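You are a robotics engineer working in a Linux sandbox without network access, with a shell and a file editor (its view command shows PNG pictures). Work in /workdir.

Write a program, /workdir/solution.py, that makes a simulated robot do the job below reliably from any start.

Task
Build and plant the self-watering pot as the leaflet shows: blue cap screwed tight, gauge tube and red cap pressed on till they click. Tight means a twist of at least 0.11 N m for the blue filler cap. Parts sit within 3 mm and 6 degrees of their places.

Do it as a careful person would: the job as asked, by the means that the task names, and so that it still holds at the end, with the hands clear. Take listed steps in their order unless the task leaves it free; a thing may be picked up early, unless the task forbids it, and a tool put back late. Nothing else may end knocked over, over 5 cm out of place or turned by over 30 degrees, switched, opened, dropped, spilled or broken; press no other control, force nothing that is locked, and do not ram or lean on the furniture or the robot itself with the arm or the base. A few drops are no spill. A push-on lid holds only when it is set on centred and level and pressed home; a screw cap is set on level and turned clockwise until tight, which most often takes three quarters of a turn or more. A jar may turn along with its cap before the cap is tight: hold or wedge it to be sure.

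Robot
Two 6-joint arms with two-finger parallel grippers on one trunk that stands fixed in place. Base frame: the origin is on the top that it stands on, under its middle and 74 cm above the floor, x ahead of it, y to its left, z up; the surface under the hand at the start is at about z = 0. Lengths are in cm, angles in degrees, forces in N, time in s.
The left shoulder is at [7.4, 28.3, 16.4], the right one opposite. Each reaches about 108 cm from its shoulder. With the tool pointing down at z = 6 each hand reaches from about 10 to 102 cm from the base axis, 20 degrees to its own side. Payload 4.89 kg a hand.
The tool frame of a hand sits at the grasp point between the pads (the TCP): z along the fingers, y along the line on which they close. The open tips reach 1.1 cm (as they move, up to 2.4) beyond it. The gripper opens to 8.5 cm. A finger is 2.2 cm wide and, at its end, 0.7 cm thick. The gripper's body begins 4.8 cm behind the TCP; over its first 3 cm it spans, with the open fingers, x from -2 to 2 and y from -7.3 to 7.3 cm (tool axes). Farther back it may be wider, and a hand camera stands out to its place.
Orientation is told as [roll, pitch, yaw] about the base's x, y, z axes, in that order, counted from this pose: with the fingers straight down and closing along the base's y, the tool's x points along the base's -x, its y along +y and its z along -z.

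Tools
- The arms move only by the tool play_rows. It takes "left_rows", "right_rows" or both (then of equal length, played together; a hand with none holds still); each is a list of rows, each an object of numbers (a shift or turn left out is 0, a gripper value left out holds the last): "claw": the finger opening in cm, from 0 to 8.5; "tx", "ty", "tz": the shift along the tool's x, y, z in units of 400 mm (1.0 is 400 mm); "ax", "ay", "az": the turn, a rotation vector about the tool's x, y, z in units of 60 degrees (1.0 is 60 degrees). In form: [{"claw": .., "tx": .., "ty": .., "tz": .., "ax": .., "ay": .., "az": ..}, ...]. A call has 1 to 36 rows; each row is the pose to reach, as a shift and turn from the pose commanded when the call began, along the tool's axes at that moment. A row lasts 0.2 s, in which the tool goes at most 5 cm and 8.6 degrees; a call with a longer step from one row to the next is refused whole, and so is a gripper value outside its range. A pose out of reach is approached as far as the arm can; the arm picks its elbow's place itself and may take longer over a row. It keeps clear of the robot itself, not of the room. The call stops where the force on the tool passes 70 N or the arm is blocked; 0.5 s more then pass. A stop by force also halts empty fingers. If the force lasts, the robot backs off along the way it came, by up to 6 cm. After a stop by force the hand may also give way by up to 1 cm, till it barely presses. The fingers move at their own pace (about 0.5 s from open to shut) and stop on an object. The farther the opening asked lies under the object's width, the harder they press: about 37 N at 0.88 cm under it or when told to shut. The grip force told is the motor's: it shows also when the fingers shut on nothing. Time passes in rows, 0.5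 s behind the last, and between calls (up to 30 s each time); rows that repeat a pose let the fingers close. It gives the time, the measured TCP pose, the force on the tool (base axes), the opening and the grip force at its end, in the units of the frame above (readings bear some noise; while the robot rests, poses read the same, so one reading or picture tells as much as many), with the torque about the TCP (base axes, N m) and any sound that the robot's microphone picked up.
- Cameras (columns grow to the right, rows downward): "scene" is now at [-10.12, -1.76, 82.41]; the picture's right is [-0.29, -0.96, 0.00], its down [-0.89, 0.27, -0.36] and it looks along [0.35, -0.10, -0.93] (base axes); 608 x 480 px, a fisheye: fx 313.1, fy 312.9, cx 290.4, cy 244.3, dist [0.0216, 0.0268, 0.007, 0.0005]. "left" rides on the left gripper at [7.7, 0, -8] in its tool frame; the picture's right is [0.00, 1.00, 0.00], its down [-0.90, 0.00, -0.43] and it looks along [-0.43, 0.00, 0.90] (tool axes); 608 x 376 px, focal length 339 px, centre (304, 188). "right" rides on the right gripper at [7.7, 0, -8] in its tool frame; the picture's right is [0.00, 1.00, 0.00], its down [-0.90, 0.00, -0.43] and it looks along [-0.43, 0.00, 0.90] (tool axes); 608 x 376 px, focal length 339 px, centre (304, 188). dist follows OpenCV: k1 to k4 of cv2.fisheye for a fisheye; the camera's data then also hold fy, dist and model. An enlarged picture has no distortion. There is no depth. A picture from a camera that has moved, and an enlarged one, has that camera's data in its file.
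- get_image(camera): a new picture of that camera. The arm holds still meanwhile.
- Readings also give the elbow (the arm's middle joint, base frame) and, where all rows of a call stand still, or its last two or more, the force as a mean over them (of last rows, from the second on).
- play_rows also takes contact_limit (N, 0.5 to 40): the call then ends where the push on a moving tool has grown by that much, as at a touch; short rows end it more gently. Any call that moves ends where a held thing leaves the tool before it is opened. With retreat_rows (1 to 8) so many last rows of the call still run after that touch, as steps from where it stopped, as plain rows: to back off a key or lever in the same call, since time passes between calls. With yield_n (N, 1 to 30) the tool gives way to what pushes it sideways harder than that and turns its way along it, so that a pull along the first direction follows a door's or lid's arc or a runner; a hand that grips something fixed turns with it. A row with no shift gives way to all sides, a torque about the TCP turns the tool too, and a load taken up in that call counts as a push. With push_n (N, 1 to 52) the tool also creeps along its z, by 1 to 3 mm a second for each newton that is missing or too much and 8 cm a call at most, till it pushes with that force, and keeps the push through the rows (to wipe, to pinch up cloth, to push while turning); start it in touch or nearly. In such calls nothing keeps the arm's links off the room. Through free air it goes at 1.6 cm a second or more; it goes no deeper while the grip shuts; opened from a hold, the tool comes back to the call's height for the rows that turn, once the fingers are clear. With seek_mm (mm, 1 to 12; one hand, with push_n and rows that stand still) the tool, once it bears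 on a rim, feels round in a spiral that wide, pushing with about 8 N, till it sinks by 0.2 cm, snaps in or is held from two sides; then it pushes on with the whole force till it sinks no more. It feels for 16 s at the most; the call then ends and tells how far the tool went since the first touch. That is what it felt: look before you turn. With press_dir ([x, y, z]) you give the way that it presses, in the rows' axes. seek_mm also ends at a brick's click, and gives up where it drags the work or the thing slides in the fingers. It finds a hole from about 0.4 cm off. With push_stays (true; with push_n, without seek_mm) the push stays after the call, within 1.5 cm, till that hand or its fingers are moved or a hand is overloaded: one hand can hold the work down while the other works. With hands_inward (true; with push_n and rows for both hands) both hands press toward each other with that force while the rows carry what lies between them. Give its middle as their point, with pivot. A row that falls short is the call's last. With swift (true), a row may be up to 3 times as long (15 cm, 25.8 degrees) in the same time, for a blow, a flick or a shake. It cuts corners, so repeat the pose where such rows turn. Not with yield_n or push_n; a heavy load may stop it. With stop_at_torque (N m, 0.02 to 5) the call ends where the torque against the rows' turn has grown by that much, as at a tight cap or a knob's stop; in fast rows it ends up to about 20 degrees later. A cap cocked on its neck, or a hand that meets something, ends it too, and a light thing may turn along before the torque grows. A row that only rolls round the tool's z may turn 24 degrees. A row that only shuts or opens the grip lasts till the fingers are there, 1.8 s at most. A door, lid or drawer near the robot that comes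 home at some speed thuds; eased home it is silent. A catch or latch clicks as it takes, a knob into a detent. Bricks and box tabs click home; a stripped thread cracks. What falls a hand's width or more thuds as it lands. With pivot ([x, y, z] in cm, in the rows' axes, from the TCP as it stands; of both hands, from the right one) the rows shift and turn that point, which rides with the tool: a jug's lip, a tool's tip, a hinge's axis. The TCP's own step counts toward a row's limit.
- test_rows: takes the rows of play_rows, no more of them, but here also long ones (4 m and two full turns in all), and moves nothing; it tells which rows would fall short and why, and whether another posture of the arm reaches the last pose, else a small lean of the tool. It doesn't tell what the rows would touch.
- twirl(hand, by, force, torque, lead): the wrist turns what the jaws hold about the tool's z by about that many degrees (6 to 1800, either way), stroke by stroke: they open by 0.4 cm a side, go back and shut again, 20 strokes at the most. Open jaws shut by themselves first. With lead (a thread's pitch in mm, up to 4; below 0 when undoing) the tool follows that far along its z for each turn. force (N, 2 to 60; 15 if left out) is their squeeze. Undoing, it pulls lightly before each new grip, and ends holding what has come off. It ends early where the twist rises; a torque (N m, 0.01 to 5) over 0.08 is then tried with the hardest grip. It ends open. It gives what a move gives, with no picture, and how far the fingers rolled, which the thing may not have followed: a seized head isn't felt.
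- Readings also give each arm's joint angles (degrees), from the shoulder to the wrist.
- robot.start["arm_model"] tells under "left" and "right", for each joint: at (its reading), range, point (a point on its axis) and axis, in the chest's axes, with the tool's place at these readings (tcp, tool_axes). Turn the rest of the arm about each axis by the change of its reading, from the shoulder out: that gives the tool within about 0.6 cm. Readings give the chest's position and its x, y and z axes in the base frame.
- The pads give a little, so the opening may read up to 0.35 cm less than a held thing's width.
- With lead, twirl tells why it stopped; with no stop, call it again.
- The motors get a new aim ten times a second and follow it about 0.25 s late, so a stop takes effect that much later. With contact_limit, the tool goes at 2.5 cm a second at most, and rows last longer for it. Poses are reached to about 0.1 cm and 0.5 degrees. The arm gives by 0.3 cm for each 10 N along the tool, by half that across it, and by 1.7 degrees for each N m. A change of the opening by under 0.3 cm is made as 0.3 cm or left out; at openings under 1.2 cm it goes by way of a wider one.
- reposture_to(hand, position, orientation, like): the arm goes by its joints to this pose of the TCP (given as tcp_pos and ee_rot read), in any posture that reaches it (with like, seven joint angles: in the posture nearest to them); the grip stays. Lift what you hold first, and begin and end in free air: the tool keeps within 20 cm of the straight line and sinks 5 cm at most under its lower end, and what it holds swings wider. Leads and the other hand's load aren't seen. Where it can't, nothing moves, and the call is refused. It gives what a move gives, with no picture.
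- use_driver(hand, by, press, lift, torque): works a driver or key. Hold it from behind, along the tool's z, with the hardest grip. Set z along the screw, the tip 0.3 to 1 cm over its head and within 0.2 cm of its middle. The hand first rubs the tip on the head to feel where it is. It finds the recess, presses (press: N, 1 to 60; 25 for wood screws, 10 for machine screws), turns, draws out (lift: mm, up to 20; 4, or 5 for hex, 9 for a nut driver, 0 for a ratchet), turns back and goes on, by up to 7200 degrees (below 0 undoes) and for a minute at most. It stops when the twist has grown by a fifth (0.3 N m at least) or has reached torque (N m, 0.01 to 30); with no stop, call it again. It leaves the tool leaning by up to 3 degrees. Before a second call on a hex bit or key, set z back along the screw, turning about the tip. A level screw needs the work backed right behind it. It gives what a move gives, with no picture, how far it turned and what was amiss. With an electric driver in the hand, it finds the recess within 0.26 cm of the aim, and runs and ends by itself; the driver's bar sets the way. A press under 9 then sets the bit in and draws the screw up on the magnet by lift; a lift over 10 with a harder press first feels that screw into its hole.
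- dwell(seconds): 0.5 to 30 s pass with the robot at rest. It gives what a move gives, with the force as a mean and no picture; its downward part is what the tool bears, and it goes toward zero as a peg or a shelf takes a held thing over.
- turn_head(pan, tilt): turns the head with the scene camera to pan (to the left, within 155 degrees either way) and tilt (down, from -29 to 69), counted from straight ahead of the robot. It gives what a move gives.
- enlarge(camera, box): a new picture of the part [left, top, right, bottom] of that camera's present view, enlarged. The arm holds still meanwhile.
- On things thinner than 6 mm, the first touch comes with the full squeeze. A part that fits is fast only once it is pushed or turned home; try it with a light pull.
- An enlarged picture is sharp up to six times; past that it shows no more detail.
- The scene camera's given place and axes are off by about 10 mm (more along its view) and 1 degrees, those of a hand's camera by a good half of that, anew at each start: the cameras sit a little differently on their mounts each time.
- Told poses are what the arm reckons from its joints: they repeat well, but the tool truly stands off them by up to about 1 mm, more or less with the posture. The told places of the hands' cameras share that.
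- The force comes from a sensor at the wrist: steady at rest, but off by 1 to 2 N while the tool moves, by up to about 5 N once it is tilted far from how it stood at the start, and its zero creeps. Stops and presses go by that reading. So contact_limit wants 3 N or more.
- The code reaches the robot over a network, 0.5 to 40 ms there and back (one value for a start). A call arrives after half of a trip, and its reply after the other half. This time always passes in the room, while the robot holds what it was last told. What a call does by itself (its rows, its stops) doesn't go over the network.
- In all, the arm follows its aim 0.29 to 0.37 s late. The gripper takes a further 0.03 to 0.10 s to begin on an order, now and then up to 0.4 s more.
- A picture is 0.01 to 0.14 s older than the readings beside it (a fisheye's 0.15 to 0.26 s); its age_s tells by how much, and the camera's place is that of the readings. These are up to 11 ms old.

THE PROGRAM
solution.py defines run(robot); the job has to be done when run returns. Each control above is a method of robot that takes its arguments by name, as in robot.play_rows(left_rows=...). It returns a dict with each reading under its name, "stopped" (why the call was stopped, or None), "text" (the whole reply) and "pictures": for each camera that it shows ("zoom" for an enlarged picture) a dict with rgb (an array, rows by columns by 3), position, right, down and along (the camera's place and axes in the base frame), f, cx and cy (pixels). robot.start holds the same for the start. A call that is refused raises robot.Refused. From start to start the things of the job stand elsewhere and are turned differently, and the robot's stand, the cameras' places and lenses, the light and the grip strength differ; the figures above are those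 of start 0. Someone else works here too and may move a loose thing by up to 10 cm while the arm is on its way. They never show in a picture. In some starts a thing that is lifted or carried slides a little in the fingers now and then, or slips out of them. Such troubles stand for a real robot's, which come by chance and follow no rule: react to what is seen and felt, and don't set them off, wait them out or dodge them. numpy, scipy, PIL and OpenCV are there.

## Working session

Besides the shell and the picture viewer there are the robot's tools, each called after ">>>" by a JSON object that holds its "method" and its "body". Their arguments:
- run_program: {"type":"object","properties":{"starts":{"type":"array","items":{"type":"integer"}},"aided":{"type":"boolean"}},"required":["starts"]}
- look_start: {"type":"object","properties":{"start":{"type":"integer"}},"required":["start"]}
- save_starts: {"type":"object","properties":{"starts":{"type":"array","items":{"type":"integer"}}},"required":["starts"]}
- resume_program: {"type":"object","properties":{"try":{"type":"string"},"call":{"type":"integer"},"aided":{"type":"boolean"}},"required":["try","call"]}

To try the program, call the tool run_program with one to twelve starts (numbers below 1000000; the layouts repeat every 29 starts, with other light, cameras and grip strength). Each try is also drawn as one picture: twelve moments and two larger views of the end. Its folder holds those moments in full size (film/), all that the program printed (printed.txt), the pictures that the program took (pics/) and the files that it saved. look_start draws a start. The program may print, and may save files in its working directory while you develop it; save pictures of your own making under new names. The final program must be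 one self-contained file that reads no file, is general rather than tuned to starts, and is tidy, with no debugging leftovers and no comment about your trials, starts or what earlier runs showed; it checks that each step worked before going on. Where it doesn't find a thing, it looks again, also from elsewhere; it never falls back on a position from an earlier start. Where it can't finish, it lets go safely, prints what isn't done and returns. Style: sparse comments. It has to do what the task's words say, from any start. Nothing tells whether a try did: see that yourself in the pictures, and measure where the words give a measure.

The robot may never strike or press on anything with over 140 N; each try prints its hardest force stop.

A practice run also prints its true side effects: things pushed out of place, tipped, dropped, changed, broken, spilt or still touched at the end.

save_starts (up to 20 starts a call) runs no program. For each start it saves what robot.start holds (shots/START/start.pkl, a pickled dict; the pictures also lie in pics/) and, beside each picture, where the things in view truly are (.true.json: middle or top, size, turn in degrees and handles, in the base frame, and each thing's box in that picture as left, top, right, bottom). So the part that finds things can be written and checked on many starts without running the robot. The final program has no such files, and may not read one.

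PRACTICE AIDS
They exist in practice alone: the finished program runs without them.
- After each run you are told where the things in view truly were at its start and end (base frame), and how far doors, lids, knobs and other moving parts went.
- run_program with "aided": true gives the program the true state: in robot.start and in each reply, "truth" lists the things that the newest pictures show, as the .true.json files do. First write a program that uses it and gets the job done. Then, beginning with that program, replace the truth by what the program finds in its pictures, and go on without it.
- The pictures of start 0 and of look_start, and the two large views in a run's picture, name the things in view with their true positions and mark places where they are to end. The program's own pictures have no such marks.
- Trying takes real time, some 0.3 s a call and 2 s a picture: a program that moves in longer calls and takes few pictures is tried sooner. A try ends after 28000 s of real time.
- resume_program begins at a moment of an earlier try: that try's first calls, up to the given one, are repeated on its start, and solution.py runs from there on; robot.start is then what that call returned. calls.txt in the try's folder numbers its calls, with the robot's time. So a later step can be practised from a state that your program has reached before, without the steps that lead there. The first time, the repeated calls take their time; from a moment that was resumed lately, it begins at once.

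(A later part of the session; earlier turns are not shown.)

View /workdir/runs/036_start71/film.png

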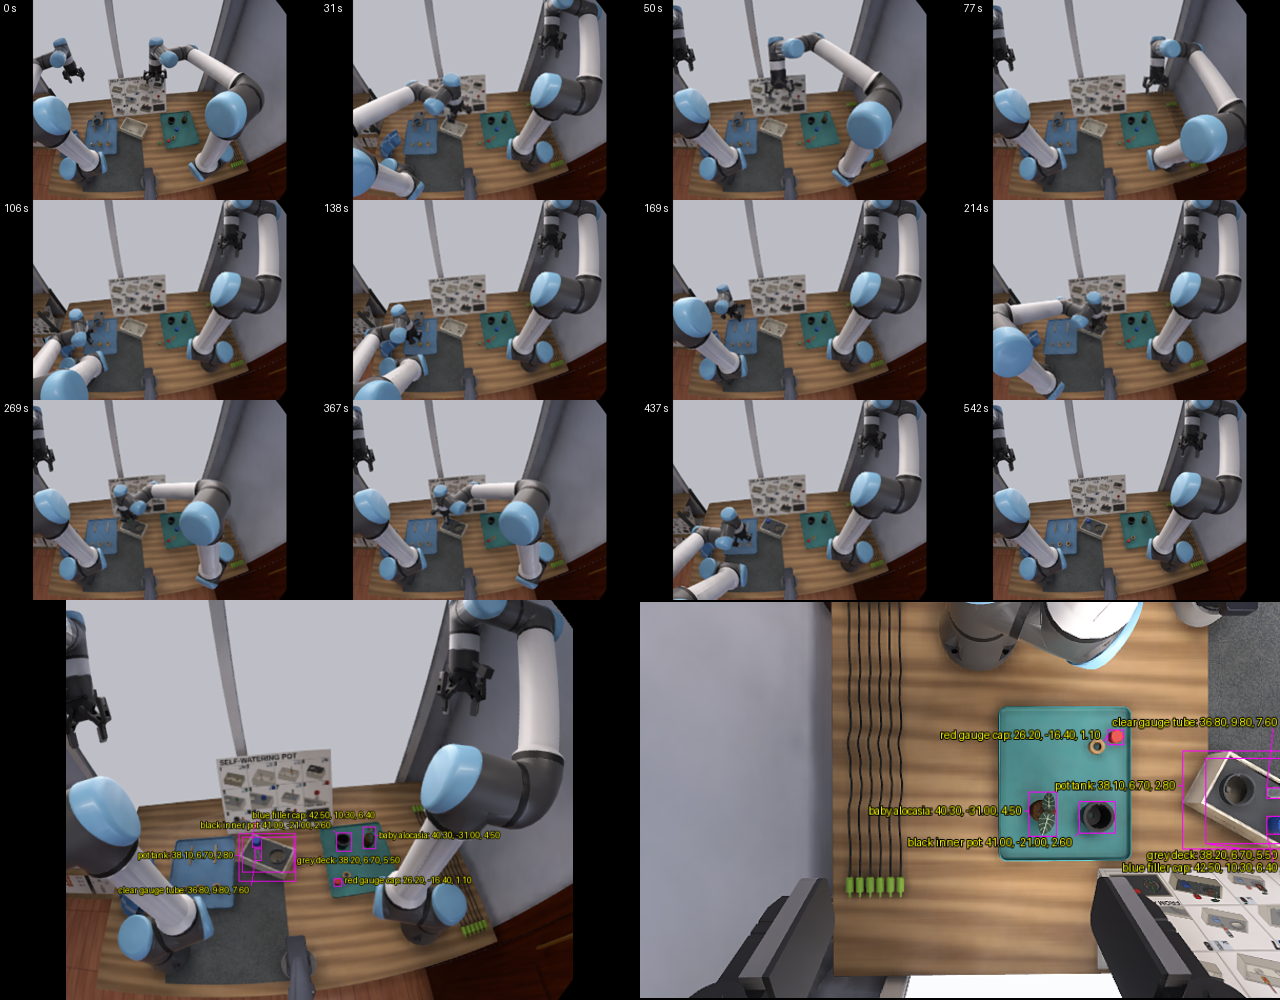

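```bash
cd /workdir && sed -n 521,1060p solution.py
```

```text
                score = score * self.mean(apply(T, patch), np.ones(len(patch)), colour)
            which[score > best] = yaw
            best = np.maximum(best, score)
        found = []
        for _ in range(count):
            row, column = np.unravel_index(best.argmax(), best.shape)
            found.append((float(best[row, column]), flat(*self.grid[row, column], 0, which[row, column]) @ rest))
            cv2.circle(best, (int(column), int(row)), int(apart / self.cell), -1, -1)
        return found


def tank_in(view, yaws=range(0, 180, 3), heights=(0,), inside=(SOCKETS, np.eye(4))):
    """The tank's pose and the quality of the fit; what is inside tells its ends apart."""
    loose, plan = np.array([0.3, 0.3, 0.3, 0.7, 0.7, 1.5]), Plan(view, 0.25)
    yaw = heading(plan.search(TANK, np.eye(4), yaws, 1)[0][1][:3, 0])
    starts = [plan.search(TANK, flat(0, 0, z), yaw + np.arange(-3, 4, 1.5), 1)[0][1] for z in heights]
    T = best_fit(fit(TANK, T, [view], loose, 0.7) for T in starts)[0]
    shape, within = inside
    ways = T, T @ flat(0, 0, 0, 180)
    T = max(ways, key=lambda way: fit(shape, way @ within, [view], (0.1, 0.1, 0, 0, 0, 0), 0.3)[1])
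    return fit(TANK, T, [view], loose / 2, 0.15, [(shape, T @ within)])


def level(T, z=None):
    """The upright pose nearest to T."""
    return flat(*T[:2, 3], T[2, 3] if z is None else z, heading(T[:3, 0]))


def camera_error(views, tanks):
    """How a camera truly sits on its mount, where the tank stands, and the misfit, from the tank in each view."""
    marks = np.array([a for a, _ in rectangle(8.3, 5, TANK_RIM)] + [(*POT_AT, 1.7), (*GAUGE_AT, 1.8)])
    seen = [apply(inv(view.pose) @ tank, marks) for view, tank in zip(views, tanks)]

    def unpack(x):
        return pose(x[:3], turn(x[3:6])), nudged(level(tanks[0], 0), np.r_[x[6:8], 0, 0, 0, x[8]])

    def misfit(x):
        error, T = unpack(x)
        expected = [apply(inv(view.pose @ error) @ T, marks) for view in views]
        return np.ravel([(a[:, :2] / a[:, 2:] - b[:, :2] / b[:, 2:]) * b[:, 2:] for a, b in zip(expected, seen)])

    solved = least_squares(lambda x: np.r_[misfit(x), 0.03 * x[:6]], np.zeros(9))
    return *unpack(solved.x), float(np.abs(misfit(solved.x)).max())


# ---------------------------------------------------------------- arms

WRIST, WRIST_RADIUS = (0, 0, -24.2), 24.3


def aimed(yaw, direction=-UP):
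    """The tool's axes: fingers down at this yaw, then swung to point along direction."""
    return swing(-UP, direction) @ turn(yaw * UP) @ FINGERS_DOWN


def yaw_of(R):
    return heading(-(swing(R[:, 2], -UP) @ R)[:, 0])


class Arm:
    """One arm with its gripper and its camera."""

    def __init__(self, rig, name):
        self.rig, self.name = rig, name
        start = rig.robot.start
        model = start["arm_model"][name]
        joints = np.array(model["point"]) + start["chest position"]
        self.base = joints[0, :2]
        self.side = float(np.sign(self.base[1]))
        self.offset = abs((np.array(model["tcp"]) - model["point"][0]) @ model["axis"][1])
        self.lens = start["pictures"][name]
        axes = np.array([self.lens["right"], self.lens["down"], self.lens["along"]], float).T
        self.mount = inv(self.tool) @ pose(self.lens["position"], Rotation.from_matrix(axes).as_matrix())
        self.load, self.failed, self.short = [], [], np.zeros(3)

    def reading(self, what):
        return self.rig.readings[f"{self.name}_{what}"]

    @property
    def tool(self):
        R = Rotation.from_euler("xyz", self.reading("ee_rot"), degrees=True).as_matrix()
        return pose(self.reading("tcp_pos"), R @ FINGERS_DOWN)

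    @property
    def width(self):
        return float(self.reading("width"))

    def wrist(self, T):
        """How far the wrist stands from the arm's base, and the heading of the arm's plane."""
        away = apply(T, WRIST)[:2] - self.base
        far = np.hypot(*away)
        return far, heading(away) + self.side * np.degrees(np.arcsin(min(1, self.offset / far)))

    def twist(self, T):
        """The roll of the last joint from the middle of its range."""
        return wrap(yaw_of(T[:3, :3]) - self.wrist(T)[1])

    def path(self, A, B, step=4.4, turn_step=8.0):
        """Poses from A to B that ease in and out, within the wrist's range and round the arm's own base."""
        a, b = (self.wrist(T)[1] + self.twist(T) for T in (A, B))
        nearest = min(WRIST_RADIUS, self.wrist(A)[0], self.wrist(B)[0])

        def at(s):
            T = pose(A[:3, 3] + s * (B[:3, 3] - A[:3, 3]), aimed(a + s * (b - a), A[:3, 2] + s * (B[:3, 2] - A[:3, 2])))
            outward = unit((*(apply(T, WRIST)[:2] - self.base), 0))
            return shifted(T, outward * max(0, nearest - self.wrist(T)[0]))

        shares = np.linspace(0, 1, 25)
        poses = [at(s) for s in shares]
        lengths = [max(gap(P, Q) / step, turn_gap(P, Q) / turn_step, 1e-6) for P, Q in zip(poses, poses[1:])]
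        rows = np.cumsum([0] + lengths)
        n = int(np.ceil(rows[-1]))
        marks = np.arange(1, n + 1) if n < 3 else np.r_[0.4, np.arange(1, n), n - 0.45, n - 0.12, n]
        return [at(s) for s in np.interp(marks / n * rows[-1], rows, shares)]

    def rows(self, poses, claw=None):
        rows, back = [], inv(shifted(self.tool, self.short))
        for T in poses:
            step = back @ T
            values = np.r_[step[:3, 3] / 40, turn_vector(step[:3, :3]) / 60]
            rows.append(dict(zip(("tx", "ty", "tz", "ax", "ay", "az"), map(float, values))))
            if claw is not None:
                rows[-1]["claw"] = float(np.clip(claw, 0, 8.5))
        return {f"{self.name}_rows": rows}

    def play(self, poses, claw=None, **options):
        """Plays poses as rows. These count from the last aim, which the joints' friction leaves a little way off."""
        reply = self.rig.call("play_rows", **self.rows(poses, claw), **options)
        short = (poses[-1] - self.tool)[:3, 3]
        self.short = 0.7 * short * (not reply["stopped"] and np.linalg.norm(short) < 0.15)
        return reply

    def move(self, goal, claw=None, step=4.4, **options):
        """Goes straight to goal and comes to rest; returns why it stopped short, or None."""
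        for _ in range(6):
            poses = self.path(self.tool, goal, step)
            turned_far = [turn_gap(self.tool, T) > 165 for T in poses[:34]]
            leg = poses[:(turned_far + [True]).index(True)]
            stopped = self.play(leg + leg[-1:] * 2, claw, **options)["stopped"]
            if stopped or len(leg) == len(poses) and gap(self.tool, goal) < 0.3:
                return stopped
        return "out of reach"

    def go(self, goal, claw=None, **options):
        stopped = self.move(goal, claw, **options)
        if stopped:
            raise Trouble(f"the {self.name} hand did not get there ({stopped})")

    def push(self, depth, force):
        """Goes straight down till the push has grown by force, or by depth at the most; tells whether it has."""
        start = shifted(self.tool, self.short)
        poses = self.path(start, shifted(start, -depth * UP), max(0.12, depth / 30))
        return bool(self.play(poses + poses[-1:] * 2, contact_limit=force)["stopped"])

    def grip(self, width):
        self.play([shifted(self.tool, self.short)] * 3, width)

    def reaches(self, T):
        """Tells whether the hand can come down to T, with a little to spare toward the arm's own base."""
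        T = shifted(T, 0.6 * unit((*(self.base - T[:2, 3]), 0)))
        poses = self.path(self.tool, shifted(T, 14 * UP), 15, 25) + [shifted(T, z * UP) for z in range(11, -2, -3)]
        return "every row is in reach" in self.rig.call("test_rows", **self.rows(poses))["text"]

    def picture(self, around=None, radius=None):
        """The whole view, or the part of it enlarged that holds a ball of this radius."""
        if around is None:
            picture = self.rig.call("get_image", camera=self.name)["pictures"][self.name]
        else:
            lens = self.lens
            size = np.array(lens["rgb"].shape[1::-1])
            c = apply(inv(self.tool @ self.mount), around)
            half = size / 2 * np.clip(lens["f"] * radius * np.linalg.norm(c) / c[2] ** 2 / (size[1] / 2), 1 / 6, 1)
            middle = np.clip((lens["cx"], lens["cy"]) + lens["f"] * c[:2] / c[2], half, size - half)
            box = [int(round(v)) for v in (*(middle - half), *(middle + half))]
            picture = self.rig.call("enlarge", camera=self.name, box=box)["pictures"]["zoom"]
        return View(picture, self.tool, self.mount, [(fingers(self.width), np.eye(4)), *self.load])

    def eyeing(self, X, distance, yaw, lean=25.0, aside=0.0):
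        """The tool's pose that has X in mid-picture, or aside of it; at a lean of 25 the camera looks straight down."""
        R = turn(yaw * UP) @ turn((0, lean, 0)) @ FINGERS_DOWN
        return pose(X - R @ apply(self.mount, (aside, 0, distance)), R)


class Rig:
    """The robot with its latest readings."""

    def __init__(self, robot):
        self.robot, self.readings, self.clicked = robot, robot.start, False
        self.arms = [Arm(self, "left"), Arm(self, "right")]

    def call(self, name, **arguments):
        try:
            reply = getattr(self.robot, name)(**arguments)
        except self.robot.Refused as refusal:
            raise Trouble(f"{name} was refused ({refusal})") from refusal
        if "left_tcp_pos" in reply:
            self.readings = reply
        self.clicked |= bool(re.search("^heard:.*(snap|click)", reply["text"], re.MULTILINE))
        return reply


# ---------------------------------------------------------------- what stands where

@dataclass(eq=False)
class Part:
    """A piece of the kit.

    It goes on its base at seat, through mouth, and passes a narrow place at each height of entries; set on
    properly, it rests no higher than slack, and a fit better than proof shows it there. The jaws take it across
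    width, between the heights of zone, and must not reach below lowest when they seat it; where it lies in a tight
    spot, they take it endwise. tilts are the ways it can lie once it has fallen over.
    """
    name: str
    shape: Shape
    base: object = None
    mouth: Shape = None
    seat: tuple = (0, 0, 0)
    entries: tuple = ()
    slack: float = 0.25
    proof: float = 0.42
    width: float = 0.0
    zone: tuple = (0, 0)
    lowest: float = 0.0
    axis: tuple = (0, 0, 0)
    tilts: tuple = ()
    keyed: bool = False
    holder: Shape = None
    pose: np.ndarray = None
    certainty: float = 0.0
    endwise: bool = False
    placed: bool = False
    fast: bool = False

    @property
    def home(self):
        return self.base.pose @ pose(self.seat)

    @property
    def span(self):
        """The opening of the jaws on it."""
        return self.shape.cloud[:, 2].max() if self.endwise else self.width

    @property
    def marks(self):
        """Points along the top of the mouth."""
        marks = self.mouth.points[self.mouth.points[:, 2] > self.mouth.points[:, 2].max() - 0.25]
        return apply(self.base.pose, marks[::1 + len(marks) // 40])

    def near_home(self, T, height):
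        away = T[:3, 3] - self.home[:3, 3]
        askew = angle(T[:3, 0], self.home[:3, 0]) if self.keyed else 0
        return np.hypot(*away[:2]) < 0.35 and abs(away[2]) < height and tilt_of(T) < 5.5 and askew < 5.5

    def ways(self):
        """Its next moves, best first: the tilt to set it aside at (None: onto its seat) and whether endwise."""
        tilt = tilt_of(self.pose)
        if tilt < 30:
            return [(None, False), (0, False)]
        if tilt < 130:
            return [(0, False), *product(self.tilts[:1], (False, True))]
        return [(side, False) for side in self.tilts]

    def spun(self, yaw):
        """A turn about the axis that the jaws close on."""
        return flat(*self.axis, yaw) @ inv(pose(self.axis))

    def rest(self, tilt):
        """How it lies at this tilt on a level floor, with its middle over the origin."""
        R = turn((0, tilt, 0))
        return pose(-np.r_[(R @ self.shape.ball[0])[:2], (self.shape.cloud @ R[2]).min()], R)


class Scene:
    """The parts and the furniture, as far as they have been seen."""

    def __init__(self):
        wick_socket, float_socket, pot_collar, gauge_collar, filler_collar, filler_neck = (
            Shape([lathe], spacing=0.06) for lathe in [*TANK_SOCKETS, *DECK_COLLARS, FILLER_NECK])
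        tank = self.tank = Part("tank", TANK, placed=True)
        wick = Part("wick", WICK, tank, wick_socket, (*POT_AT, 0.8), (0.9,),
                    width=1.0, zone=(0.15, 2.65), lowest=1.25, tilts=(90,), holder=HOLDERS[0])
        bob = Part("float", FLOAT, tank, float_socket, (*GAUGE_AT, 0.8), (1.0,),
                   width=0.33, zone=(2.6, 7.2), lowest=5.2, tilts=(92,), holder=HOLDERS[2])
        deck = self.deck = Part("deck", DECK, tank, TANK, (0, 0, DECK_TOP), (3.7, 1.0), proof=0.55,
                                width=5.8, zone=(0, 1.1), lowest=0.2, axis=(*POT_AT, 0), keyed=True)
        strainer = Part("strainer", STRAINER, deck, filler_collar, (*FILLER_AT, -1.2), (2.4,),
                        width=2.16, zone=(2.4, 3.3), lowest=2.55, tilts=(83, 180), holder=HOLDERS[1])
        blue = self.blue = Part("blue cap", BLUE_CAP, deck, filler_neck, (*FILLER_AT, 0.15), (1.95,), slack=1.3,
                                width=2.98, zone=(0, 2.14), lowest=0.7, tilts=(90, 180))
        tube = self.tube = Part("gauge tube", TUBE, deck, gauge_collar, (*GAUGE_AT, 0), (3.2, 0.95), slack=0.4,
                                width=1.84, zone=(0, 4.88), lowest=2.6, tilts=(90,), holder=HOLDERS[3])
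        red = self.red = Part("red cap", RED_CAP, tube, TUBE, (0, 0, 4.2), (0.8,), slack=0.4,
                              width=2.44, zone=(0, 1.2), lowest=0.2, tilts=(90, 180))
        pot = Part("inner pot", POT, deck, pot_collar, (*POT_AT, -1.95), (3.1,), proof=0.6,
                   width=5.6, zone=(3.1, 4.3), lowest=3.3, tilts=(79, 180))
        plant = Part("plant", PLANT, pot, POT, (0, 0, 0.5), (3.8,),
                     width=4.1, zone=(2.7, 4.85), lowest=4.0, tilts=(86, -86), keyed=True)
        self.parts = [wick, bob, deck, strainer, blue, tube, red, pot, plant]
        self.trays, self.holders = [], []

    @property
    def back(self):
        """Where the leaflet's foot stands, just behind the trays."""
        return max([T[0, 3] + 15.5 for T in self.trays], default=45)

    @property
    def built(self):
        """The tank and the opaque parts on it."""
        return [part for part in [self.tank, *self.parts] if part.placed and not part.shape.clear]

    def things(self, *but, near=None):
        """Shapes and poses of what can hide or obstruct something."""
        parts = [part for part in [self.tank, *self.parts] if part.pose is not None and part not in but]
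        things = self.holders + [(part.shape, part.pose) for part in parts]
        return [(shape, T) for shape, T in things if near is None or gap(T, near) < shape.ball[1] + 14]

    def floor(self, X):
        """The height of the table, a tray or the tank's inside under each point."""
        floors = [(T, (14.4, 12.4), TRAY_FLOOR) for T in self.trays]
        if self.tank.pose is not None:
            floors.append((self.tank.pose, (8.2, 4.95), DECK_TOP if self.deck.placed else TANK_FLOOR))
        height = np.zeros(np.shape(X)[:-1])
        for T, half, z in floors:
            height = np.where((np.abs(apply(inv(T), X)[..., :2]) < half).all(-1), z, height)
        return height

    def headroom(self, X):
        """The least height of points over the floor and over the leaflet, which leans back."""
        beside = len(self.trays) == 2 and np.abs(X[:, 1] - np.mean(self.trays, 0)[1, 3]) > 27
        return float((X[:, 2] - np.maximum(self.floor(X), np.where(beside, 0, (X[:, 0] - self.back) * 1.4))).min())

    def skyline(self, *but):
        """The highest points of all things."""
        things = self.things(*but) + [(TRAY, T) for T in self.trays]
        return tops(np.vstack([apply(T, shape.cloud) for shape, T in things]))

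    def free_spot(self, arm, part):
        """A place on a tray with much room around it, well within this arm's reach."""
        grid = np.array([(x, y, 0) for x in range(-10, 11, 2) for y in range(-8, 9, 2)])
        spots = np.vstack([apply(T, grid) for T in self.trays or [flat(32, 28 * arm.side, 0)]])
        skyline = self.skyline(part)[::5]
        away = np.linalg.norm(spots[:, None, :2] - skyline[:, :2], axis=2)
        room = np.minimum((away - 0.7 * skyline[:, 2]).min(1), away.min(1) - part.shape.ball[1])
        stretch = np.abs(np.linalg.norm(spots[:, :2] - arm.base, axis=1) - 34)
        best = spots[(np.minimum(room, 6) - 0.25 * stretch).argmax()]
        return flat(*best[:2], float(self.floor(best)))

    def assembly(self):
        """What is built as one shape."""
        placed = [(part.shape, apply(inv(self.tank.pose), part.pose[:3, 3])) for part in self.built]
        lathes = [(*(xy + at[:2]), outline + (0, at[2])) for shape, at in placed for xy, outline in shape.lathes]
        boxes = [at + box for shape, at in placed for box in shape.boxes]
        lines = [at + line for shape, at in placed for line in shape.lines]
        return Shape(lathes, boxes, lines, spacing=0.25)

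    def shift_assembly(self, motion):
        for part in [self.tank, *self.parts]:
            if part.placed:
                part.pose = level(motion @ part.pose)


def tops(X):
    X = X[np.argsort(-X[:, 2])]
    return X[np.unique(np.rint(X[:, 0] / 0.15) * 1e4 + np.rint(X[:, 1] / 0.15), return_index=True)[1]]


# ---------------------------------------------------------------- choosing a grasp

YAWS, MOST_LEAN = range(0, 360, 15), 66
PAD_POINTS = ((0, 0), (0.5, 0), (-0.5, 0), (0, 0.4), (0, 0.8), (0.8, 0), (-0.8, 0))


def hand_corners(boxes):
    return np.vstack([corners_of(box) * (1, side, 1) for box in boxes for side in (1, -1)])


def pad_corners(width):
    return np.array([(x, 0, tip_depth(width) - back) for x in (-1.1, 1.1) for back in (0, 3.8)])


def grasps(part, tilts, seating):
    """Poses of the tool in the part's axes that suit these tilts of it, each with a cost for how poorly it holds."""
    tip, found = tip_depth(part.span), []
    if part.endwise:
        R = turn((90, 0, 0))
        return [(abs(x), pose(part.span / 2 * UP - R @ (x, 0, tip - back), R))
                for x in (0, 0.5, -0.5, 0.9, -0.9) for back in (0.3, 0.7) if part.span < 6]
    line, anywhere = np.outer(np.arange(*part.zone, 0.02), UP), np.arange(part.zone[0], part.zone[1] + 0.3, 0.35)
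    for lean in range(-176, 181, 8):
        R = turn((0, lean, 0)) @ FINGERS_DOWN
        for x, back in PAD_POINTS if all(abs(abs(lean) - tilt) < MOST_LEAN for tilt in tilts) else ():
            point = np.array([x, 0, tip - back])
            least = part.lowest - ((pad_corners(part.width) - point) @ R[2]).min()
            for height in least + np.array([0, 0.3, 0.7]) if seating else anywhere:
                G = pose(height * UP - R @ point, R)
                touch = apply(inv(G), line)
                bite = np.minimum(1.0 - np.abs(touch[:, 0]), 1.87 - np.abs(touch[:, 2] - tip + 1.9))
                length = 0.02 * (bite > 0).sum()
                if length > 0.4 and bite.max() > 0.2 and (lean % 180 or not back):
                    found.append((seating * abs(lean) / 25 + 0.8 / length + abs(x), shifted(G, part.axis)))
    return sorted(found, key=lambda grasp: grasp[0])


class Site:
    """The room around a part at one pose, for a hand that comes from above."""
    turns_along = True

    def __init__(self, scene, part, T):
        self.scene, self.part, self.pose = scene, part, T
        own = part.shape.cloud[np.hypot(*(part.shape.cloud - part.axis)[:, :2].T) > part.width / 2 + 0.03]
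        X = np.vstack([scene.skyline(part), tops(apply(T, own[:len(own) * self.turns_along]))])
        self.cloud = X[np.hypot(*(X - apply(T, part.axis))[:, :2].T) < 22]

    def room(self, tool, spare=0.8):
        """How near the hand comes to anything while it closes from so much wider than the part."""
        both = np.array([hand_boxes(self.part.span), hand_boxes(min(8.5, self.part.span + spare))])
        boxes = np.stack([both[:, :, 0].min(0), both[:, :, 1].max(0)], 1)
        outline = apply(tool, hand_corners(boxes))
        bottom, room = outline[:, 2].min(), min(1.0, 3 * self.scene.headroom(outline))
        if room <= 0 or np.abs(outline[:, 1]).max() > SIDE_LIMIT:
            return 0.0
        X = self.cloud[self.cloud[:, 2] > bottom - 0.4]
        X = np.vstack([X, *(X[X[:, 2] - down > bottom] - down * UP for down in (0.7, 1.5, 3, 5))])
        X = apply(inv(tool), X)
        X[:, 1] = np.abs(X[:, 1])
        for lo, hi in boxes:
            near = X[((X > lo - 1) & (X < hi + 1)).all(1)]
            outside = np.maximum(np.maximum(lo - near, near - hi), 0) * (1, 1, 3)
            room = min(room, np.linalg.norm(outside, axis=1).min(initial=1.0))
        return room

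    def cost(self, arm, tool):
        lean, far = angle(tool[:3, 2], -UP), arm.wrist(tool)[0]
        if lean > MOST_LEAN + 4 or far < WRIST_RADIUS + min(2, lean / 8) or abs(arm.twist(tool)) > 160:
            return np.inf
        room = self.room(tool)
        if room < 0.08:
            return np.inf
        failed = sum(gap(tool, T) < 1.5 and angle(tool[:3, 0], T[:3, 0]) < 40 for T in arm.failed)
        return 0.3 / room - 0.3 + (lean / 45) ** 2 + (arm.twist(tool) / 200) ** 2 + 3 * failed

    def tools(self, G):
        """The tool's poses for a grasp, spun round the part."""
        return [self.pose @ self.part.spun(yaw) @ G for yaw in YAWS]

    def costs(self, arm, G):
        return np.array([self.cost(arm, tool) for tool in self.tools(G)])

    def best(self, arm, G):
        """The tool's best pose for a part that is held by G, or None."""
        tools, costs = self.tools(G), self.costs(arm, G)
        return next((tools[i] for i in costs.argsort()[:6] if costs[i] < np.inf and arm.reaches(tools[i])), None)


class Seat(Site):
    """The room around a part's place in the assembly."""

    def __init__(self, scene, part):
        super().__init__(scene, part, part.home)

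    def cost(self, arm, tool):
        """Adds a cost for how little of the mouth the camera sees with the part held over it."""
        cost = super().cost(arm, tool)
        if cost == np.inf:
            return cost
        rise, marks = (self.part.entries[0] + 2) * UP, self.part.marks
        camera = shifted(tool, rise) @ arm.mount
        ahead = apply(inv(camera), marks)
        seen = (np.abs(ahead[:, :2]) < ahead[:, 2:] * (0.85, 0.52)).all(1)
        for shape, T in [*self.scene.things(self.part, near=self.pose), (self.part.shape, shifted(self.pose, rise))]:
            seen[seen] = ~shape.hides(apply(inv(T), marks[seen]), apply(inv(T), camera[:3, 3]))
        return cost + 0.3 / (seen.mean() + 0.08) - 0.3

    def best(self, arm, G):
        if apply(G, pad_corners(self.part.width))[:, 2].min() < self.part.lowest - 0.2:
            return None
        if self.part.keyed:
            return self.pose @ G if arm.reaches(self.pose @ G) else None
        return super().best(arm, G)


class Clearing(Site):
    """A free place to set a part down at a tilt, turned any way."""
    turns_along = False

    def __init__(self, scene, part, arm, tilt):
        self.spot = scene.free_spot(arm, part)
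        super().__init__(scene, part, self.spot @ part.rest(tilt))

    def tools(self, G):
        steepest = inv(self.spot) @ self.pose @ self.part.spun(heading(-self.pose[2]) - heading(G[:3, 2])) @ G
        return [self.spot @ flat(0, 0, 0, yaw) @ steepest for yaw in YAWS]

    def costs(self, arm, G):
        """Prefers to lay a part down so that a slanting hand can stand it up from there."""
        costs = super().costs(arm, G)
        slanting = pose(self.part.zone[1] * UP, turn((0, 48, 0)) @ FINGERS_DOWN) @ pose((0, 0, -3.2))
        return costs if tilt_of(self.pose) < 30 else costs + np.minimum(super().costs(arm, slanting), 5)


def choose_grasp(arm, source, target):
    """The tool's pose in the part's axes that serves best to take it from source to target, or None."""
    part, seating, options = source.part, isinstance(target, Seat), []
    for poor, G in grasps(part, (tilt_of(source.pose), tilt_of(target.pose)), seating):
        if len(options) >= 45 or len(options) >= 9 and poor > min(cost for cost, _ in options):
            break
        costs = source.costs(arm, G)
        if np.isfinite(costs.min()):
            there = target.costs(arm, G)
            costs += there if seating and part.keyed else there.min()
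            options += [(poor + costs[i], part.spun(YAWS[i]) @ G) for i in costs.argsort()[:3] if costs[i] < np.inf]
    for _, G in sorted(options, key=lambda option: option[0]):
        if arm.reaches(source.pose @ G) and target.best(arm, G) is not None:
            return G
    return None


# ---------------------------------------------------------------- the job

ANY_TILT = range(0, 181, 20)


class Lost(Trouble):
    """A part is not where it was."""

    def __init__(self, part):
        super().__init__(f"the {part.name} is not where it was")
        self.part = part


class Job:
    """One hand works at a time; part is what it holds, and held is that part's pose in the tool's axes."""

    def __init__(self, robot):
        self.rig, self.scene = Rig(robot), Scene()
        self.arm, self.part, self.held = self.rig.arms[-1], None, None

    # ------------------------------------------------------------ getting about

    def hang(self, T):
```

```bash
cd /workdir && sed -n 1061,1571p solution.py
```

```text
        """The corners of the hand and the points of its load, with the tool at T."""
        return apply(T, np.vstack([hand_corners(hand_boxes(self.arm.width)),
                                   *(apply(held, shape.cloud[::7]) for shape, held in self.arm.load)]))

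    def travel(self, goal, claw=None):
        """Goes to goal over the top of everything in the way."""
        arm, start = self.arm, self.arm.tool
        height = min(start[2, 3], goal[2, 3])
        if self.scene.things():
            skyline = self.scene.skyline(self.part)
            for T in [start, *arm.path(start, goal)]:
                X = self.hang(pose((*T[:2, 3], 0), T[:3, :3]))
                low = X[X[:, 2] < X[:, 2].min() + 6]
                under = ((skyline[:, :2] > low[:, :2].min(0) - 2) & (skyline[:, :2] < low[:, :2].max(0) + 2)).all(1)
                height = max(height, skyline[under, 2].max(initial=0) + 1.5 - X[:, 2].min(), 1 - self.scene.headroom(X))
        if start[2, 3] < height - 0.3:
            arm.go(shifted(start, (height - start[2, 3]) * UP))
        if goal[2, 3] < height - 0.3:
            arm.go(shifted(goal, (height - goal[2, 3]) * UP), claw)
        arm.go(goal, claw)

    def lookout(self, x, y, height=46):
        """Looks straight down from this height, with the other hand if the place is too far over."""
        if y * self.arm.side < -15:
            self.use(next(arm for arm in self.rig.arms if arm is not self.arm))
        self.travel(self.arm.eyeing(np.r_[np.clip((x, y), *LOOKOUTS), 0], height, 0), None if self.part else 8.5)

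    def park(self):
        self.lookout(38, 46 * self.arm.side, 68)

    def use(self, arm):
        if arm is not self.arm:
            self.park()
            self.arm = arm

    # ------------------------------------------------------------ looking

    def calibrate(self):
        """Finds the tank and learns from it how this hand's camera truly sits."""
        arm, tank, heights = self.arm, self.scene.tank, np.arange(-2, 3) * 0.75
        for y in (0, 8, -8, 0):
            self.lookout(34, y)
            views = [arm.picture()]
            T, quality = tank_in(views[0], heights=2.4 * heights)
            if quality < 0.35:
                continue
            tanks, middle = [T], T[:3, 3] * (1, 1, 0) + 4.3 * UP
            for yaw, lean, distance, aside in ((-110, 0, 29, 0), (-30, 22, 26, 8), (-30, 22, 26, -8), (60, 0, 27, 0)):
                arm.go(arm.eyeing(middle, distance, arm.side * yaw, lean, aside))
                views.append(arm.picture(middle, 11))
                tanks.append(tank_in(views[-1], [heading(T[:3, 0])], T[2, 3] + heights)[0])
            error, T, misfit = camera_error(views, tanks)
            if misfit < 0.12:
                arm.mount, tank.pose = arm.mount @ error, T
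                return
        raise Trouble("the tank was not found")

    def find_tank(self):
        scene = self.scene
        inside = (COLLARS, pose(scene.deck.seat)) if scene.deck.placed else (SOCKETS, np.eye(4))
        for x, y in ((34, 0), (30, 10), (30, -10), (26, 0)):
            self.lookout(x, y)
            view = self.arm.picture()
            T, quality = tank_in(view, inside=inside)
            if quality > 0.4 and view.shows(apply(T, TANK.points)).mean() > 0.5:
                scene.shift_assembly(level(T, 0) @ inv(scene.tank.pose))
                return
        raise Trouble("the tank was not found")

    def note_furniture(self):
        """Looks for the tray and the holders on this hand's side."""
        scene, side = self.scene, self.arm.side
        self.lookout(34, 30 * side)
        view = self.arm.picture()
        score, T = Plan(view, 0.25).search(TRAY, np.eye(4), range(-30, 31, 2), 1)[0]
        if score > 0.5:
            scene.trays = [other for other in scene.trays if other[1, 3] * side < 0]
            scene.trays.append(fit(TRAY, T, [view], (0.2, 0.2, 0, 0, 0, 1), 0.5)[0])
        scene.holders = [(shape, T) for shape, T in scene.holders if T[1, 3] * side < 0]
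        for _, T in Plan(view, 0.125).search(HOLDERS[1], flat(0, 0, TRAY_FLOOR), count=12, apart=2):
            if scene.floor(T[:3, 3]) == TRAY_FLOOR:
                self.note_holder(self.arm.picture(T[:3, 3], 3), T)
        return view

    def note_holder(self, view, T):
        fits = [(shape, *fit(shape, T, [view], (0.2, 0.2, 0, 0, 0, 0), 0.6)) for shape in HOLDERS]
        shape, T, quality = max(fits, key=lambda found: found[2])
        new = all(gap(T, other) > 2 for _, other in self.scene.holders)
        if new and quality > 0.55 and view.painted(shape, T) > 0.25:
            self.scene.holders.append((shape, T))

    def close_up(self, part, T, shift):
        middle, radius = part.shape.ball
        return self.arm.picture(apply(T, middle), radius + 2.3 * shift + 0.6)

    def examine(self, part, T, views, shift, colour=0.35, propped=False):
        """Fits a loose part near T; the quality also drops where the colour is wrong."""
        lying, others = 30 < tilt_of(T) < 150, self.scene.things(part, near=T)
        if propped or part is self.scene.deck or len(views) > 1:
            leeway = np.array([1, 1, 1.5, 10, 10, 6])
        else:
            leeway = np.array([1, 1, 0, 0, 12 * lying, 16 * (lying or part.keyed)])
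        leeway[3] += 60 * (lying and part.keyed)
        axes = turn(heading(T[:3, 2]) * UP)
        T, quality = fit(part.shape, T, views, shift * leeway, 0.1 + 2.3 * shift, others, part.shape.ball[0], axes)
        return T, quality * min(1, np.mean([view.painted(part.shape, T, others) for view in views]) / colour)

    def guesses(self, part, view, tilts=(0,), levels=(0.3,)):
        """The likeliest poses of a part at one of the tilts, on or over a floor near one of the levels."""
        scene, deck = self.scene, part is self.scene.deck
        taken = [apply(T, (*centre, shape.ball[0][2])) for shape, T in scene.things(part)
                 if shape not in HOLDERS for centre, _ in shape.lathes]
        lookalikes = [apply(scene.tank.pose, corners_of(box)) for box in TANK_WALLS if part.shape in (WICK, TUBE)]
        lookalikes += [apply(T, shape.points) for shape, T in scene.holders if part.shape.clear]
        plan, found = Plan(view, 0.25 if deck else 0.2 if part.keyed else 0.125, lookalikes), []
        for tilt, z in product(tilts, levels):
            yaws = range(0, 360, 6 if deck else 10) if part.keyed or tilt % 180 else [0]
            for score, T in plan.search(part.shape, shifted(part.rest(tilt), (z + 0.8 * deck) * UP), yaws, 5, 1.5):
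                middle = apply(T, part.shape.ball[0])
                rise = float(scene.floor(middle)) - z
                free = abs(rise) < 1 and all(np.hypot(*(middle - X)[:2]) > 1.2 for X in taken)
                T = shifted(T, view.on_plane(view.project(middle), middle[2] + rise * (abs(rise) < 1)) - middle)
                shown = view.shows(apply(T, part.shape.points), scene.things(part, near=T)).mean() > 0.45
                if score > 0.08 and (deck or shown and middle[0] < scene.back and (free or tilts is ANY_TILT)):
                    found.append((T, score))
        return [T for T, _ in sorted(found, key=lambda guess: -guess[1])[:16]]

    def held_upright(self, part, view):
        """The poses that a part would have in the holders that fit it."""
        return [T for shape, T in self.scene.holders if shape is part.holder and view.shows(T[None, :3, 3])[0]]

    def survey(self, part, view):
        """Looks for a part that stands in its holder or on its own."""
        for favour, guesses in ((2, self.held_upright(part, view)), (1, self.guesses(part, view))):
            for T in guesses if part.certainty < 0.65 else ():
                T, quality = self.examine(part, T, [self.close_up(part, T, 0.27)], 0.27)
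                if favour * quality > max(0.4, part.certainty):
                    part.pose, part.certainty = T, favour * quality
                if part.certainty >= 0.65:
                    return

    def confirm(self, part, T, views):
        """Fits a part to two views; if that is not convincing, it tries other heights, and then other tilts."""
        middle, best = pose(part.shape.ball[0]), self.examine(part, T, views, 0.4)
        sight = unit((T @ middle - views[0].pose)[:3, 3])
        if best[1] < 0.65:
            starts = [shifted(T, far * sight) for far in (-2.4, -1.2, 1.2)]
            best = best_fit([best, *(self.examine(part, start, views, 0.4) for start in starts)])
        if best[1] < 0.65:
            turns = [*np.eye(3) * 12, *np.eye(3) * -12, (180, 0, 0)]
            starts = [best[0] @ middle @ pose(R=turn(by)) @ inv(middle) for by in turns]
            best = best_fit([best, *(self.examine(part, start, views, 0.4) for start in starts)])
        return best

    def sightings(self, part, tilts):
        """The best places where the part seems to lie in the present view, each checked from a second side."""
        scene, view, found = self.scene, self.arm.picture(), []
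        levels = (0.3, DECK_TOP) if scene.deck.placed or part is scene.deck else (0.3,)
        shift = 0.45 if tilts is ANY_TILT else 0.27
        for T in [*self.held_upright(part, view), *self.guesses(part, view, tilts, levels)]:
            near = self.close_up(part, T, shift)
            T, quality = self.examine(part, T, [near], shift, propped=tilts is ANY_TILT)
            if quality > 0.3:
                found.append((quality, T, near))
        for _, T, first in sorted(found, key=lambda sighting: -sighting[0])[:4]:
            x, y = T[:2, 3]
            sides = np.clip((y - 11, y + 11), *LOOKOUTS[:, 1])
            self.lookout(x, max(sides, key=lambda side: abs(side - first.pose[1, 3])), 32)
            T, quality = self.confirm(part, T, [first, self.close_up(part, T, 0.7)])
            yield (level(T) if tilt_of(T) < 8 and part is not scene.deck else T), quality

    def find(self, part):
        """Looks for a part on its seat and around the hand, and then all over the table; it may lean on something."""
        (x, y), seat = self.arm.tool[:2, 3], part.home[:2, 3]
        if np.hypot(*((x, y) - seat)) < 10:
            self.lookout(seat[0], seat[1] + 12 * self.arm.side, 32)  # from straight above, an empty mouth looks filled
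            if self.inspect(part):
                return
        near, far = [(x, y, 34), (x - 6, y + 9, 40), (x + 6, y - 9, 40)], [(34, 30, 46), (34, 0, 46), (34, -30, 46)]
        best = 0.4
        for spots, tilts in product((near, far), ((0, *part.tilts), ANY_TILT)):
            for spot in spots:
                self.lookout(*spot)
                for T, quality in self.sightings(part, tilts):
                    if quality > best:
                        best, part.pose = quality, T
                    if best > 0.6:
                        return
            if best > 0.5 and tilts is ANY_TILT:
                return
        if part.pose is None:
            raise Trouble(f"the {part.name} was not found")

    def refit(self, part, shift, colour):
        T, quality = self.examine(part, part.pose, [self.close_up(part, part.pose, shift)], shift, colour)
        if quality < 0.3:
            raise Lost(part)
        part.pose = T

    def track_assembly(self):
        """Corrects the assembly's place by a wide view of it, unless the load hides it."""
        scene, tank, view = self.scene, self.scene.tank, self.arm.picture()
        others = scene.things(*scene.built, near=tank.pose)
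        if view.shows(apply(tank.pose, TANK.points), [(TANK, tank.pose)]).mean() > 0.08:
            T, quality = fit(scene.assembly(), tank.pose, [view], (0.4, 0.4, 0, 0, 0, 2), 1.0, others)
            if quality < 0.4:
                raise Lost(tank)
            scene.shift_assembly(T @ inv(tank.pose))

    def track_mouth(self, part, view):
        """Corrects the assembly's place by a close view of the part's mouth, if enough of that shows."""
        scene, base = self.scene, part.base
        others = [thing for thing in scene.things(near=base.pose) if thing[0] is not part.mouth]
        if view.shows(part.marks, others).mean() > 0.35:
            leeway = (0.1, 0.1, 0, 0, 0, 0.3 * (part is scene.deck))
            T, quality = fit(part.mouth, base.pose, [view], leeway, 0.3, others)
            if quality > 0.35:
                scene.shift_assembly(T @ inv(base.pose))

    def inspect(self, part):
        """Looks for the part on its seat and tells whether it is there, fastened or not."""
        self.track_assembly()
        middle, radius = part.shape.ball
        view, others = self.arm.picture(apply(part.home, middle), radius + 2), self.scene.things(part, near=part.home)
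        leeway = (0.08, 0.08, 0.25, 1, 1, 2 * part.keyed)
        fits = [fit(part.shape, shifted(part.home, rise * UP), [view], leeway, 0.6, others) for rise in (0, 0.8)]
        T, quality = max(fits, key=lambda found: found[1] - 0.2 * gap(found[0], part.home))
        part.pose = T if quality > part.proof and view.painted(part.shape, T, others) > 0.15 else None
        return part.pose is not None

    # ------------------------------------------------------------ holding

    def plan(self, part):
        """Picks the arm, the grasp and where the part goes."""
        scene, source = self.scene, Site(self.scene, part, part.pose)
        for aim, endwise in part.ways():
            part.endwise = endwise
            for arm in sorted(self.rig.arms, key=lambda arm: -arm.side * part.pose[1, 3] - 12 * (arm is self.arm)):
                self.use(arm)
                target = Seat(scene, part) if aim is None else Clearing(scene, part, arm, aim)
                G = choose_grasp(arm, source, target)
                if G is not None:
                    return source, G, target
        part.pose = None
        raise Trouble(f"no way to grip the {part.name}")

    def take(self, part, source, G):
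        arm = self.arm
        spare = next((spare for spare in (2.4, 1.6) if source.room(part.pose @ G, spare) > 0.4), 0.8)
        top = apply(part.pose, part.shape.cloud)[:, 2].max()
        tips = self.hang(part.pose @ G)[:, 2].min() + tip_depth(arm.width) - tip_depth(part.span)
        rise = max(3.0, top + 1.5 - tips) * UP
        self.travel(shifted(part.pose @ G, rise), max(part.span + spare, 1.4))
        self.refit(part, 0.3, 0.25)
        arm.go(shifted(part.pose @ G, rise))
        if arm.push(rise[2], 5) and gap(arm.tool, part.pose @ G) > 0.2:
            arm.failed.append(part.pose @ G)
            raise Lost(part)
        self.refit(part, 0.1, 0.05)
        arm.go(part.pose @ G)
        arm.grip(max(0, part.span - 1.2))
        self.part, self.held, part.pose = part, inv(arm.tool) @ part.pose, None
        arm.load = [(part.shape, self.held)]
        if self.holding():
            arm.go(shifted(arm.tool, 1.8 * UP), step=0.6)
        self.check_hold()

    def holding(self):
        return self.part is not None and max(0.1, self.part.span - 0.5) < self.arm.width < self.part.span + 0.25

    def check_hold(self, view=None):
        """Measures how the part sits in the jaws, where it may have slid; tells whether it was made out."""
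        arm, part = self.arm, self.part
        if not self.holding():
            raise Lost(part)
        was, (middle, radius) = arm.tool @ self.held, part.shape.ball
        view = copy(view or arm.picture(apply(was, middle), radius + 0.8))
        view.blockers = view.blockers[:1]
        pivot = apply(inv(self.held), (0, 0, tip_depth(part.span) - 0.5))
        others, axes = self.scene.things(near=was), arm.tool[:3, :3]
        leeway = (0.15, 0.08, 0.08, 0.4, 1.5, 0.7 * part.keyed)
        T, quality = fit(part.shape, was, [view], leeway, 0.4, others, pivot, axes)
        if quality < 0.55 or gap(T, was) > 0.1:
            leeway, plumb = (0.06, 0.06, 0.25, 0.6, 4, 1.5 * part.keyed), turn(heading(axes[:, 0]) * UP)
            starts = [shifted(was, rise * UP) for rise in (-1.1, -0.6, -0.2, 0.3, 0.7, 1.1)]
            slid = [fit(part.shape, start, [view], leeway, 0.7, others, pivot, plumb) for start in starts]
            T, quality = best_fit([(T, quality - 0.02), *slid])
        if quality > 0.35:
            self.held = inv(view.tool) @ T
            arm.load = [(part.shape, self.held)]
        return quality > 0.35

    def let_go(self):
        arm, part = self.arm, self.part
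        part.pose = arm.tool @ self.held
        arm.grip(max(part.span + 0.8, 1.4))
        self.part, arm.load = None, []
        inside = apply(self.held, part.shape.cloud)
        depth = tip_depth(part.span) - inside[np.abs(inside[:, 0]) < 1.5, 2].min(initial=0)
        arm.go(arm.tool @ pose((0, 0, -max(2.5, depth + 1.2))), step=1.0)

    def set_down(self, clearing):
        arm = self.arm
        clearing.pose = shifted(clearing.pose, 0.6 * UP)
        T = clearing.best(arm, inv(self.held))
        if T is None:
            raise Trouble(f"no way to set the {self.part.name} down")
        goal = T @ self.held
        self.travel(shifted(T, 2 * UP))
        self.check_hold()
        arm.go(shifted(goal, 0.8 * UP) @ inv(self.held))
        arm.push(3.2, 3)
        part = self.part
        self.let_go()
        middle, tilt = apply(part.pose, part.shape.ball[0]), tilt_of(clearing.pose)
        yaw = heading(part.pose[:3, 2] if 0 < tilt < 180 else part.pose[:3, 0])
        part.pose = flat(*middle[:2], clearing.spot[2, 3], yaw) @ part.rest(tilt)

    # ------------------------------------------------------------ fitting

    def over_seat(self, height):
        """The tool's pose that has the held part this high over its seat, turned as little as need be."""
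        home, R = self.part.home, (self.arm.tool @ self.held)[:3, :3]
        upright = home[:3, :3] if self.part.keyed else swing(R[:, 2], UP) @ R
        return pose(home[:3, 3] + height * UP, upright) @ inv(self.held)

    def height(self):
        """How high the held part is over its seat."""
        return (self.arm.tool @ self.held)[2, 3] - self.part.home[2, 3]

    def sight(self):
        """Looks at the held part and the mouth under it."""
        arm, part = self.arm, self.part
        middle, radius = part.shape.ball
        held, mouth = apply(arm.tool @ self.held, middle), part.marks.mean(0)
        view = arm.picture((held + mouth) / 2, max(radius + 1, (radius + np.linalg.norm(held - mouth)) / 2 + 1.5))
        self.check_hold(view)
        view.blockers[1:] = arm.load
        self.track_mouth(part, view)

    def align(self, height):
        for _ in range(4):
            self.sight()
            goal = self.over_seat(height)
            if gap(goal, self.arm.tool) < 0.05:
                break
            self.arm.go(goal)

    def lower(self):
        """Feeds the held part in till it rests on its seat; where it catches, it is pushed and then felt in."""
        arm, part = self.arm, self.part
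        for entry in part.entries:
            if entry is not part.entries[0] and arm.push(self.height() - entry - 0.4, 4):
                break
            self.align(entry + 0.4)
        else:
            arm.push(self.height() + 0.4, 4)
        if self.height() > part.slack:
            self.check_hold()
        if self.height() > part.slack:
            arm.push(self.height() + 0.5, 9)
        for _ in range(2):
            if self.height() > part.slack and self.holding():
                arm.play([arm.tool] * 3, push_n=9, seek_mm=2.5, press_dir=(-UP @ arm.tool[:3, :3]).tolist())
        if not self.holding():
            raise Lost(part)
        if self.height() > max(part.slack, part.entries[-1] - 0.45):
            raise Trouble(f"the {part.name} is caught {self.height():.1f} cm over its seat")

    def set_on(self, seat):
        """Carries the held part to its seat and, unless it has slid on the way, sets it on and lets go."""
        arm, part, scene = self.arm, self.part, self.scene
        planned, T = self.held, seat.best(arm, inv(self.held))
        if T is not None:
            self.travel(shifted(T, (part.entries[0] + 3) * UP))
            self.track_assembly()
        if T is None or not self.check_hold():
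            return self.set_down(Clearing(scene, part, arm, 0))
        if gap(planned, self.held) > 0.3:
            return
        self.rig.clicked = False
        self.lower()
        if part in (scene.tube, scene.red):
            arm.push(self.height() + 1.0, 24)
            part.fast = self.rig.clicked
        self.let_go()
        self.inspect(part)

    def press(self, part):
        """Pushes a part home with the shut finger tips; tells whether it clicked."""
        arm, top = self.arm, part.shape.cloud[:, 2].max()
        T = pose(apply(part.home, (top + tip_depth(1.1)) * UP), aimed(yaw_of(arm.tool[:3, :3])))
        self.travel(shifted(T, 1.2 * UP), 0)
        self.rig.clicked = False
        for force in (26, 38):
            if not self.rig.clicked:
                arm.push(arm.tool[2, 3] - T[2, 3] + 1.4, force)
        arm.go(shifted(T, 3 * UP), 4, step=1.0)
        return self.rig.clicked

    def screw(self, cap):
        """Runs the cap down its thread, then tightens it while bearing down, which holds the tank."""
        arm, G = self.arm, pose((0, 0, cap.lowest + tip_depth(cap.width)), FINGERS_DOWN)
        T = min((cap.home @ cap.spun(yaw) @ G for yaw in YAWS), key=lambda T: abs(arm.twist(T) - 50))
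        self.travel(shifted(T, 4 * UP), cap.width + 1.6)
        for turns in range(8):
            arm.go(shifted(T, max(0.0, 0.6 - 0.2 * turns) * UP), step=0.5)
            if "stopped:" in self.rig.call("twirl", hand=arm.name, by=360, force=15, torque=0.06, lead=2.0)["text"]:
                break
        arm.go(T, step=0.5)
        idle, tight = arm.reading("moment")[2], False
        arm.grip(0)
        for _ in range(12):
            if not tight:
                arm.play([arm.tool @ flat(0, 0, 0, 0.8 * i) for i in (1, 2, 3, 4, 4, 4)], push_n=12)
                tight = arm.reading("moment")[2] - idle > TIGHT
        arm.play([arm.tool @ pose((0, 0, -0.36))] * 3)
        arm.grip(cap.width + 1.2)
        arm.go(shifted(arm.tool, 3.2 * UP), step=1.0)
        return tight

    # ------------------------------------------------------------ the steps

    def prepare(self):
        scene = self.scene
        for arm in self.rig.arms:
            arm.go(shifted(arm.tool, (37 - arm.tool[2, 3]) * UP))
        for arm in self.rig.arms:
            self.use(arm)
            self.calibrate()
            view = self.note_furniture()
            for part in sorted(scene.parts, key=lambda part: -part.width):
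                self.survey(part, view)

    def advance(self, part):
        """Takes the next step that brings this part toward its place."""
        scene = self.scene
        if self.part:
            self.set_on(Seat(scene, part))
        elif part.pose is None:
            self.find(part)
        elif not part.near_home(part.pose, part.slack + 0.05):
            if part.fast:
                raise Lost(part)
            source, G, target = self.plan(part)
            self.take(part, source, G)
            (self.set_on if isinstance(target, Seat) else self.set_down)(target)
        elif part in (scene.blue, scene.tube, scene.red) and not part.fast:
            part.fast = self.screw(part) if part is scene.blue else self.press(part)
            self.inspect(part)
        elif part.near_home(part.pose, 0.3):
            part.pose, part.placed = level(part.pose, part.home[2, 3]) if part.keyed else part.home, True
        else:
            raise Lost(part)

    def recover(self, trouble):
        """Backs off after a mishap and brings what is known up to date."""
        arm = self.arm
        if self.part and not self.holding():
            self.part, arm.load = None, []
            arm.grip(arm.width + 2)
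        arm.move(shifted(arm.tool, 4 * UP), step=1.0)
        if isinstance(trouble, Lost):
            if trouble.part is self.scene.tank:
                self.find_tank()
            else:
                trouble.part.pose = None

    def install(self, part):
        troubles = []
        for _ in range(20):
            try:
                self.advance(part)
            except Trouble as trouble:
                print(f"{part.name}: {trouble}")
                if not isinstance(trouble, Lost) and (self.holding() or not self.part):
                    troubles.append(re.sub(r"\d", "", str(trouble)))
                if troubles and troubles.count(troubles[-1]) == 3:
                    break
                self.recover(trouble)
            if part.placed:
                return
        raise Trouble(f"the {part.name} would not go on")

    def leave(self):
        """Sets down what is still held and takes the hand away."""
        if self.holding():
            try:
                self.set_down(Clearing(self.scene, self.part, self.arm, 0))
            except Trouble:
                if self.holding():
                    self.arm.push(self.arm.tool[2, 3], 4)
                    self.let_go()
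        self.part, self.arm.load = None, []
        self.park()


def run(robot):
    job = Job(robot)
    try:
        job.prepare()
        for part in job.scene.parts:
            job.install(part)
    except Exception as trouble:  # whatever it is, the hand still has to let go
        print(f"Giving up: {trouble}.")
    try:
        job.leave()
    except Trouble as trouble:
        print(f"The hand is not parked: {trouble}.")
    left = [part.name for part in job.scene.parts if not part.placed]
    print(f"Not done: {', '.join(left)}." if left else "The pot is built and planted.")
```

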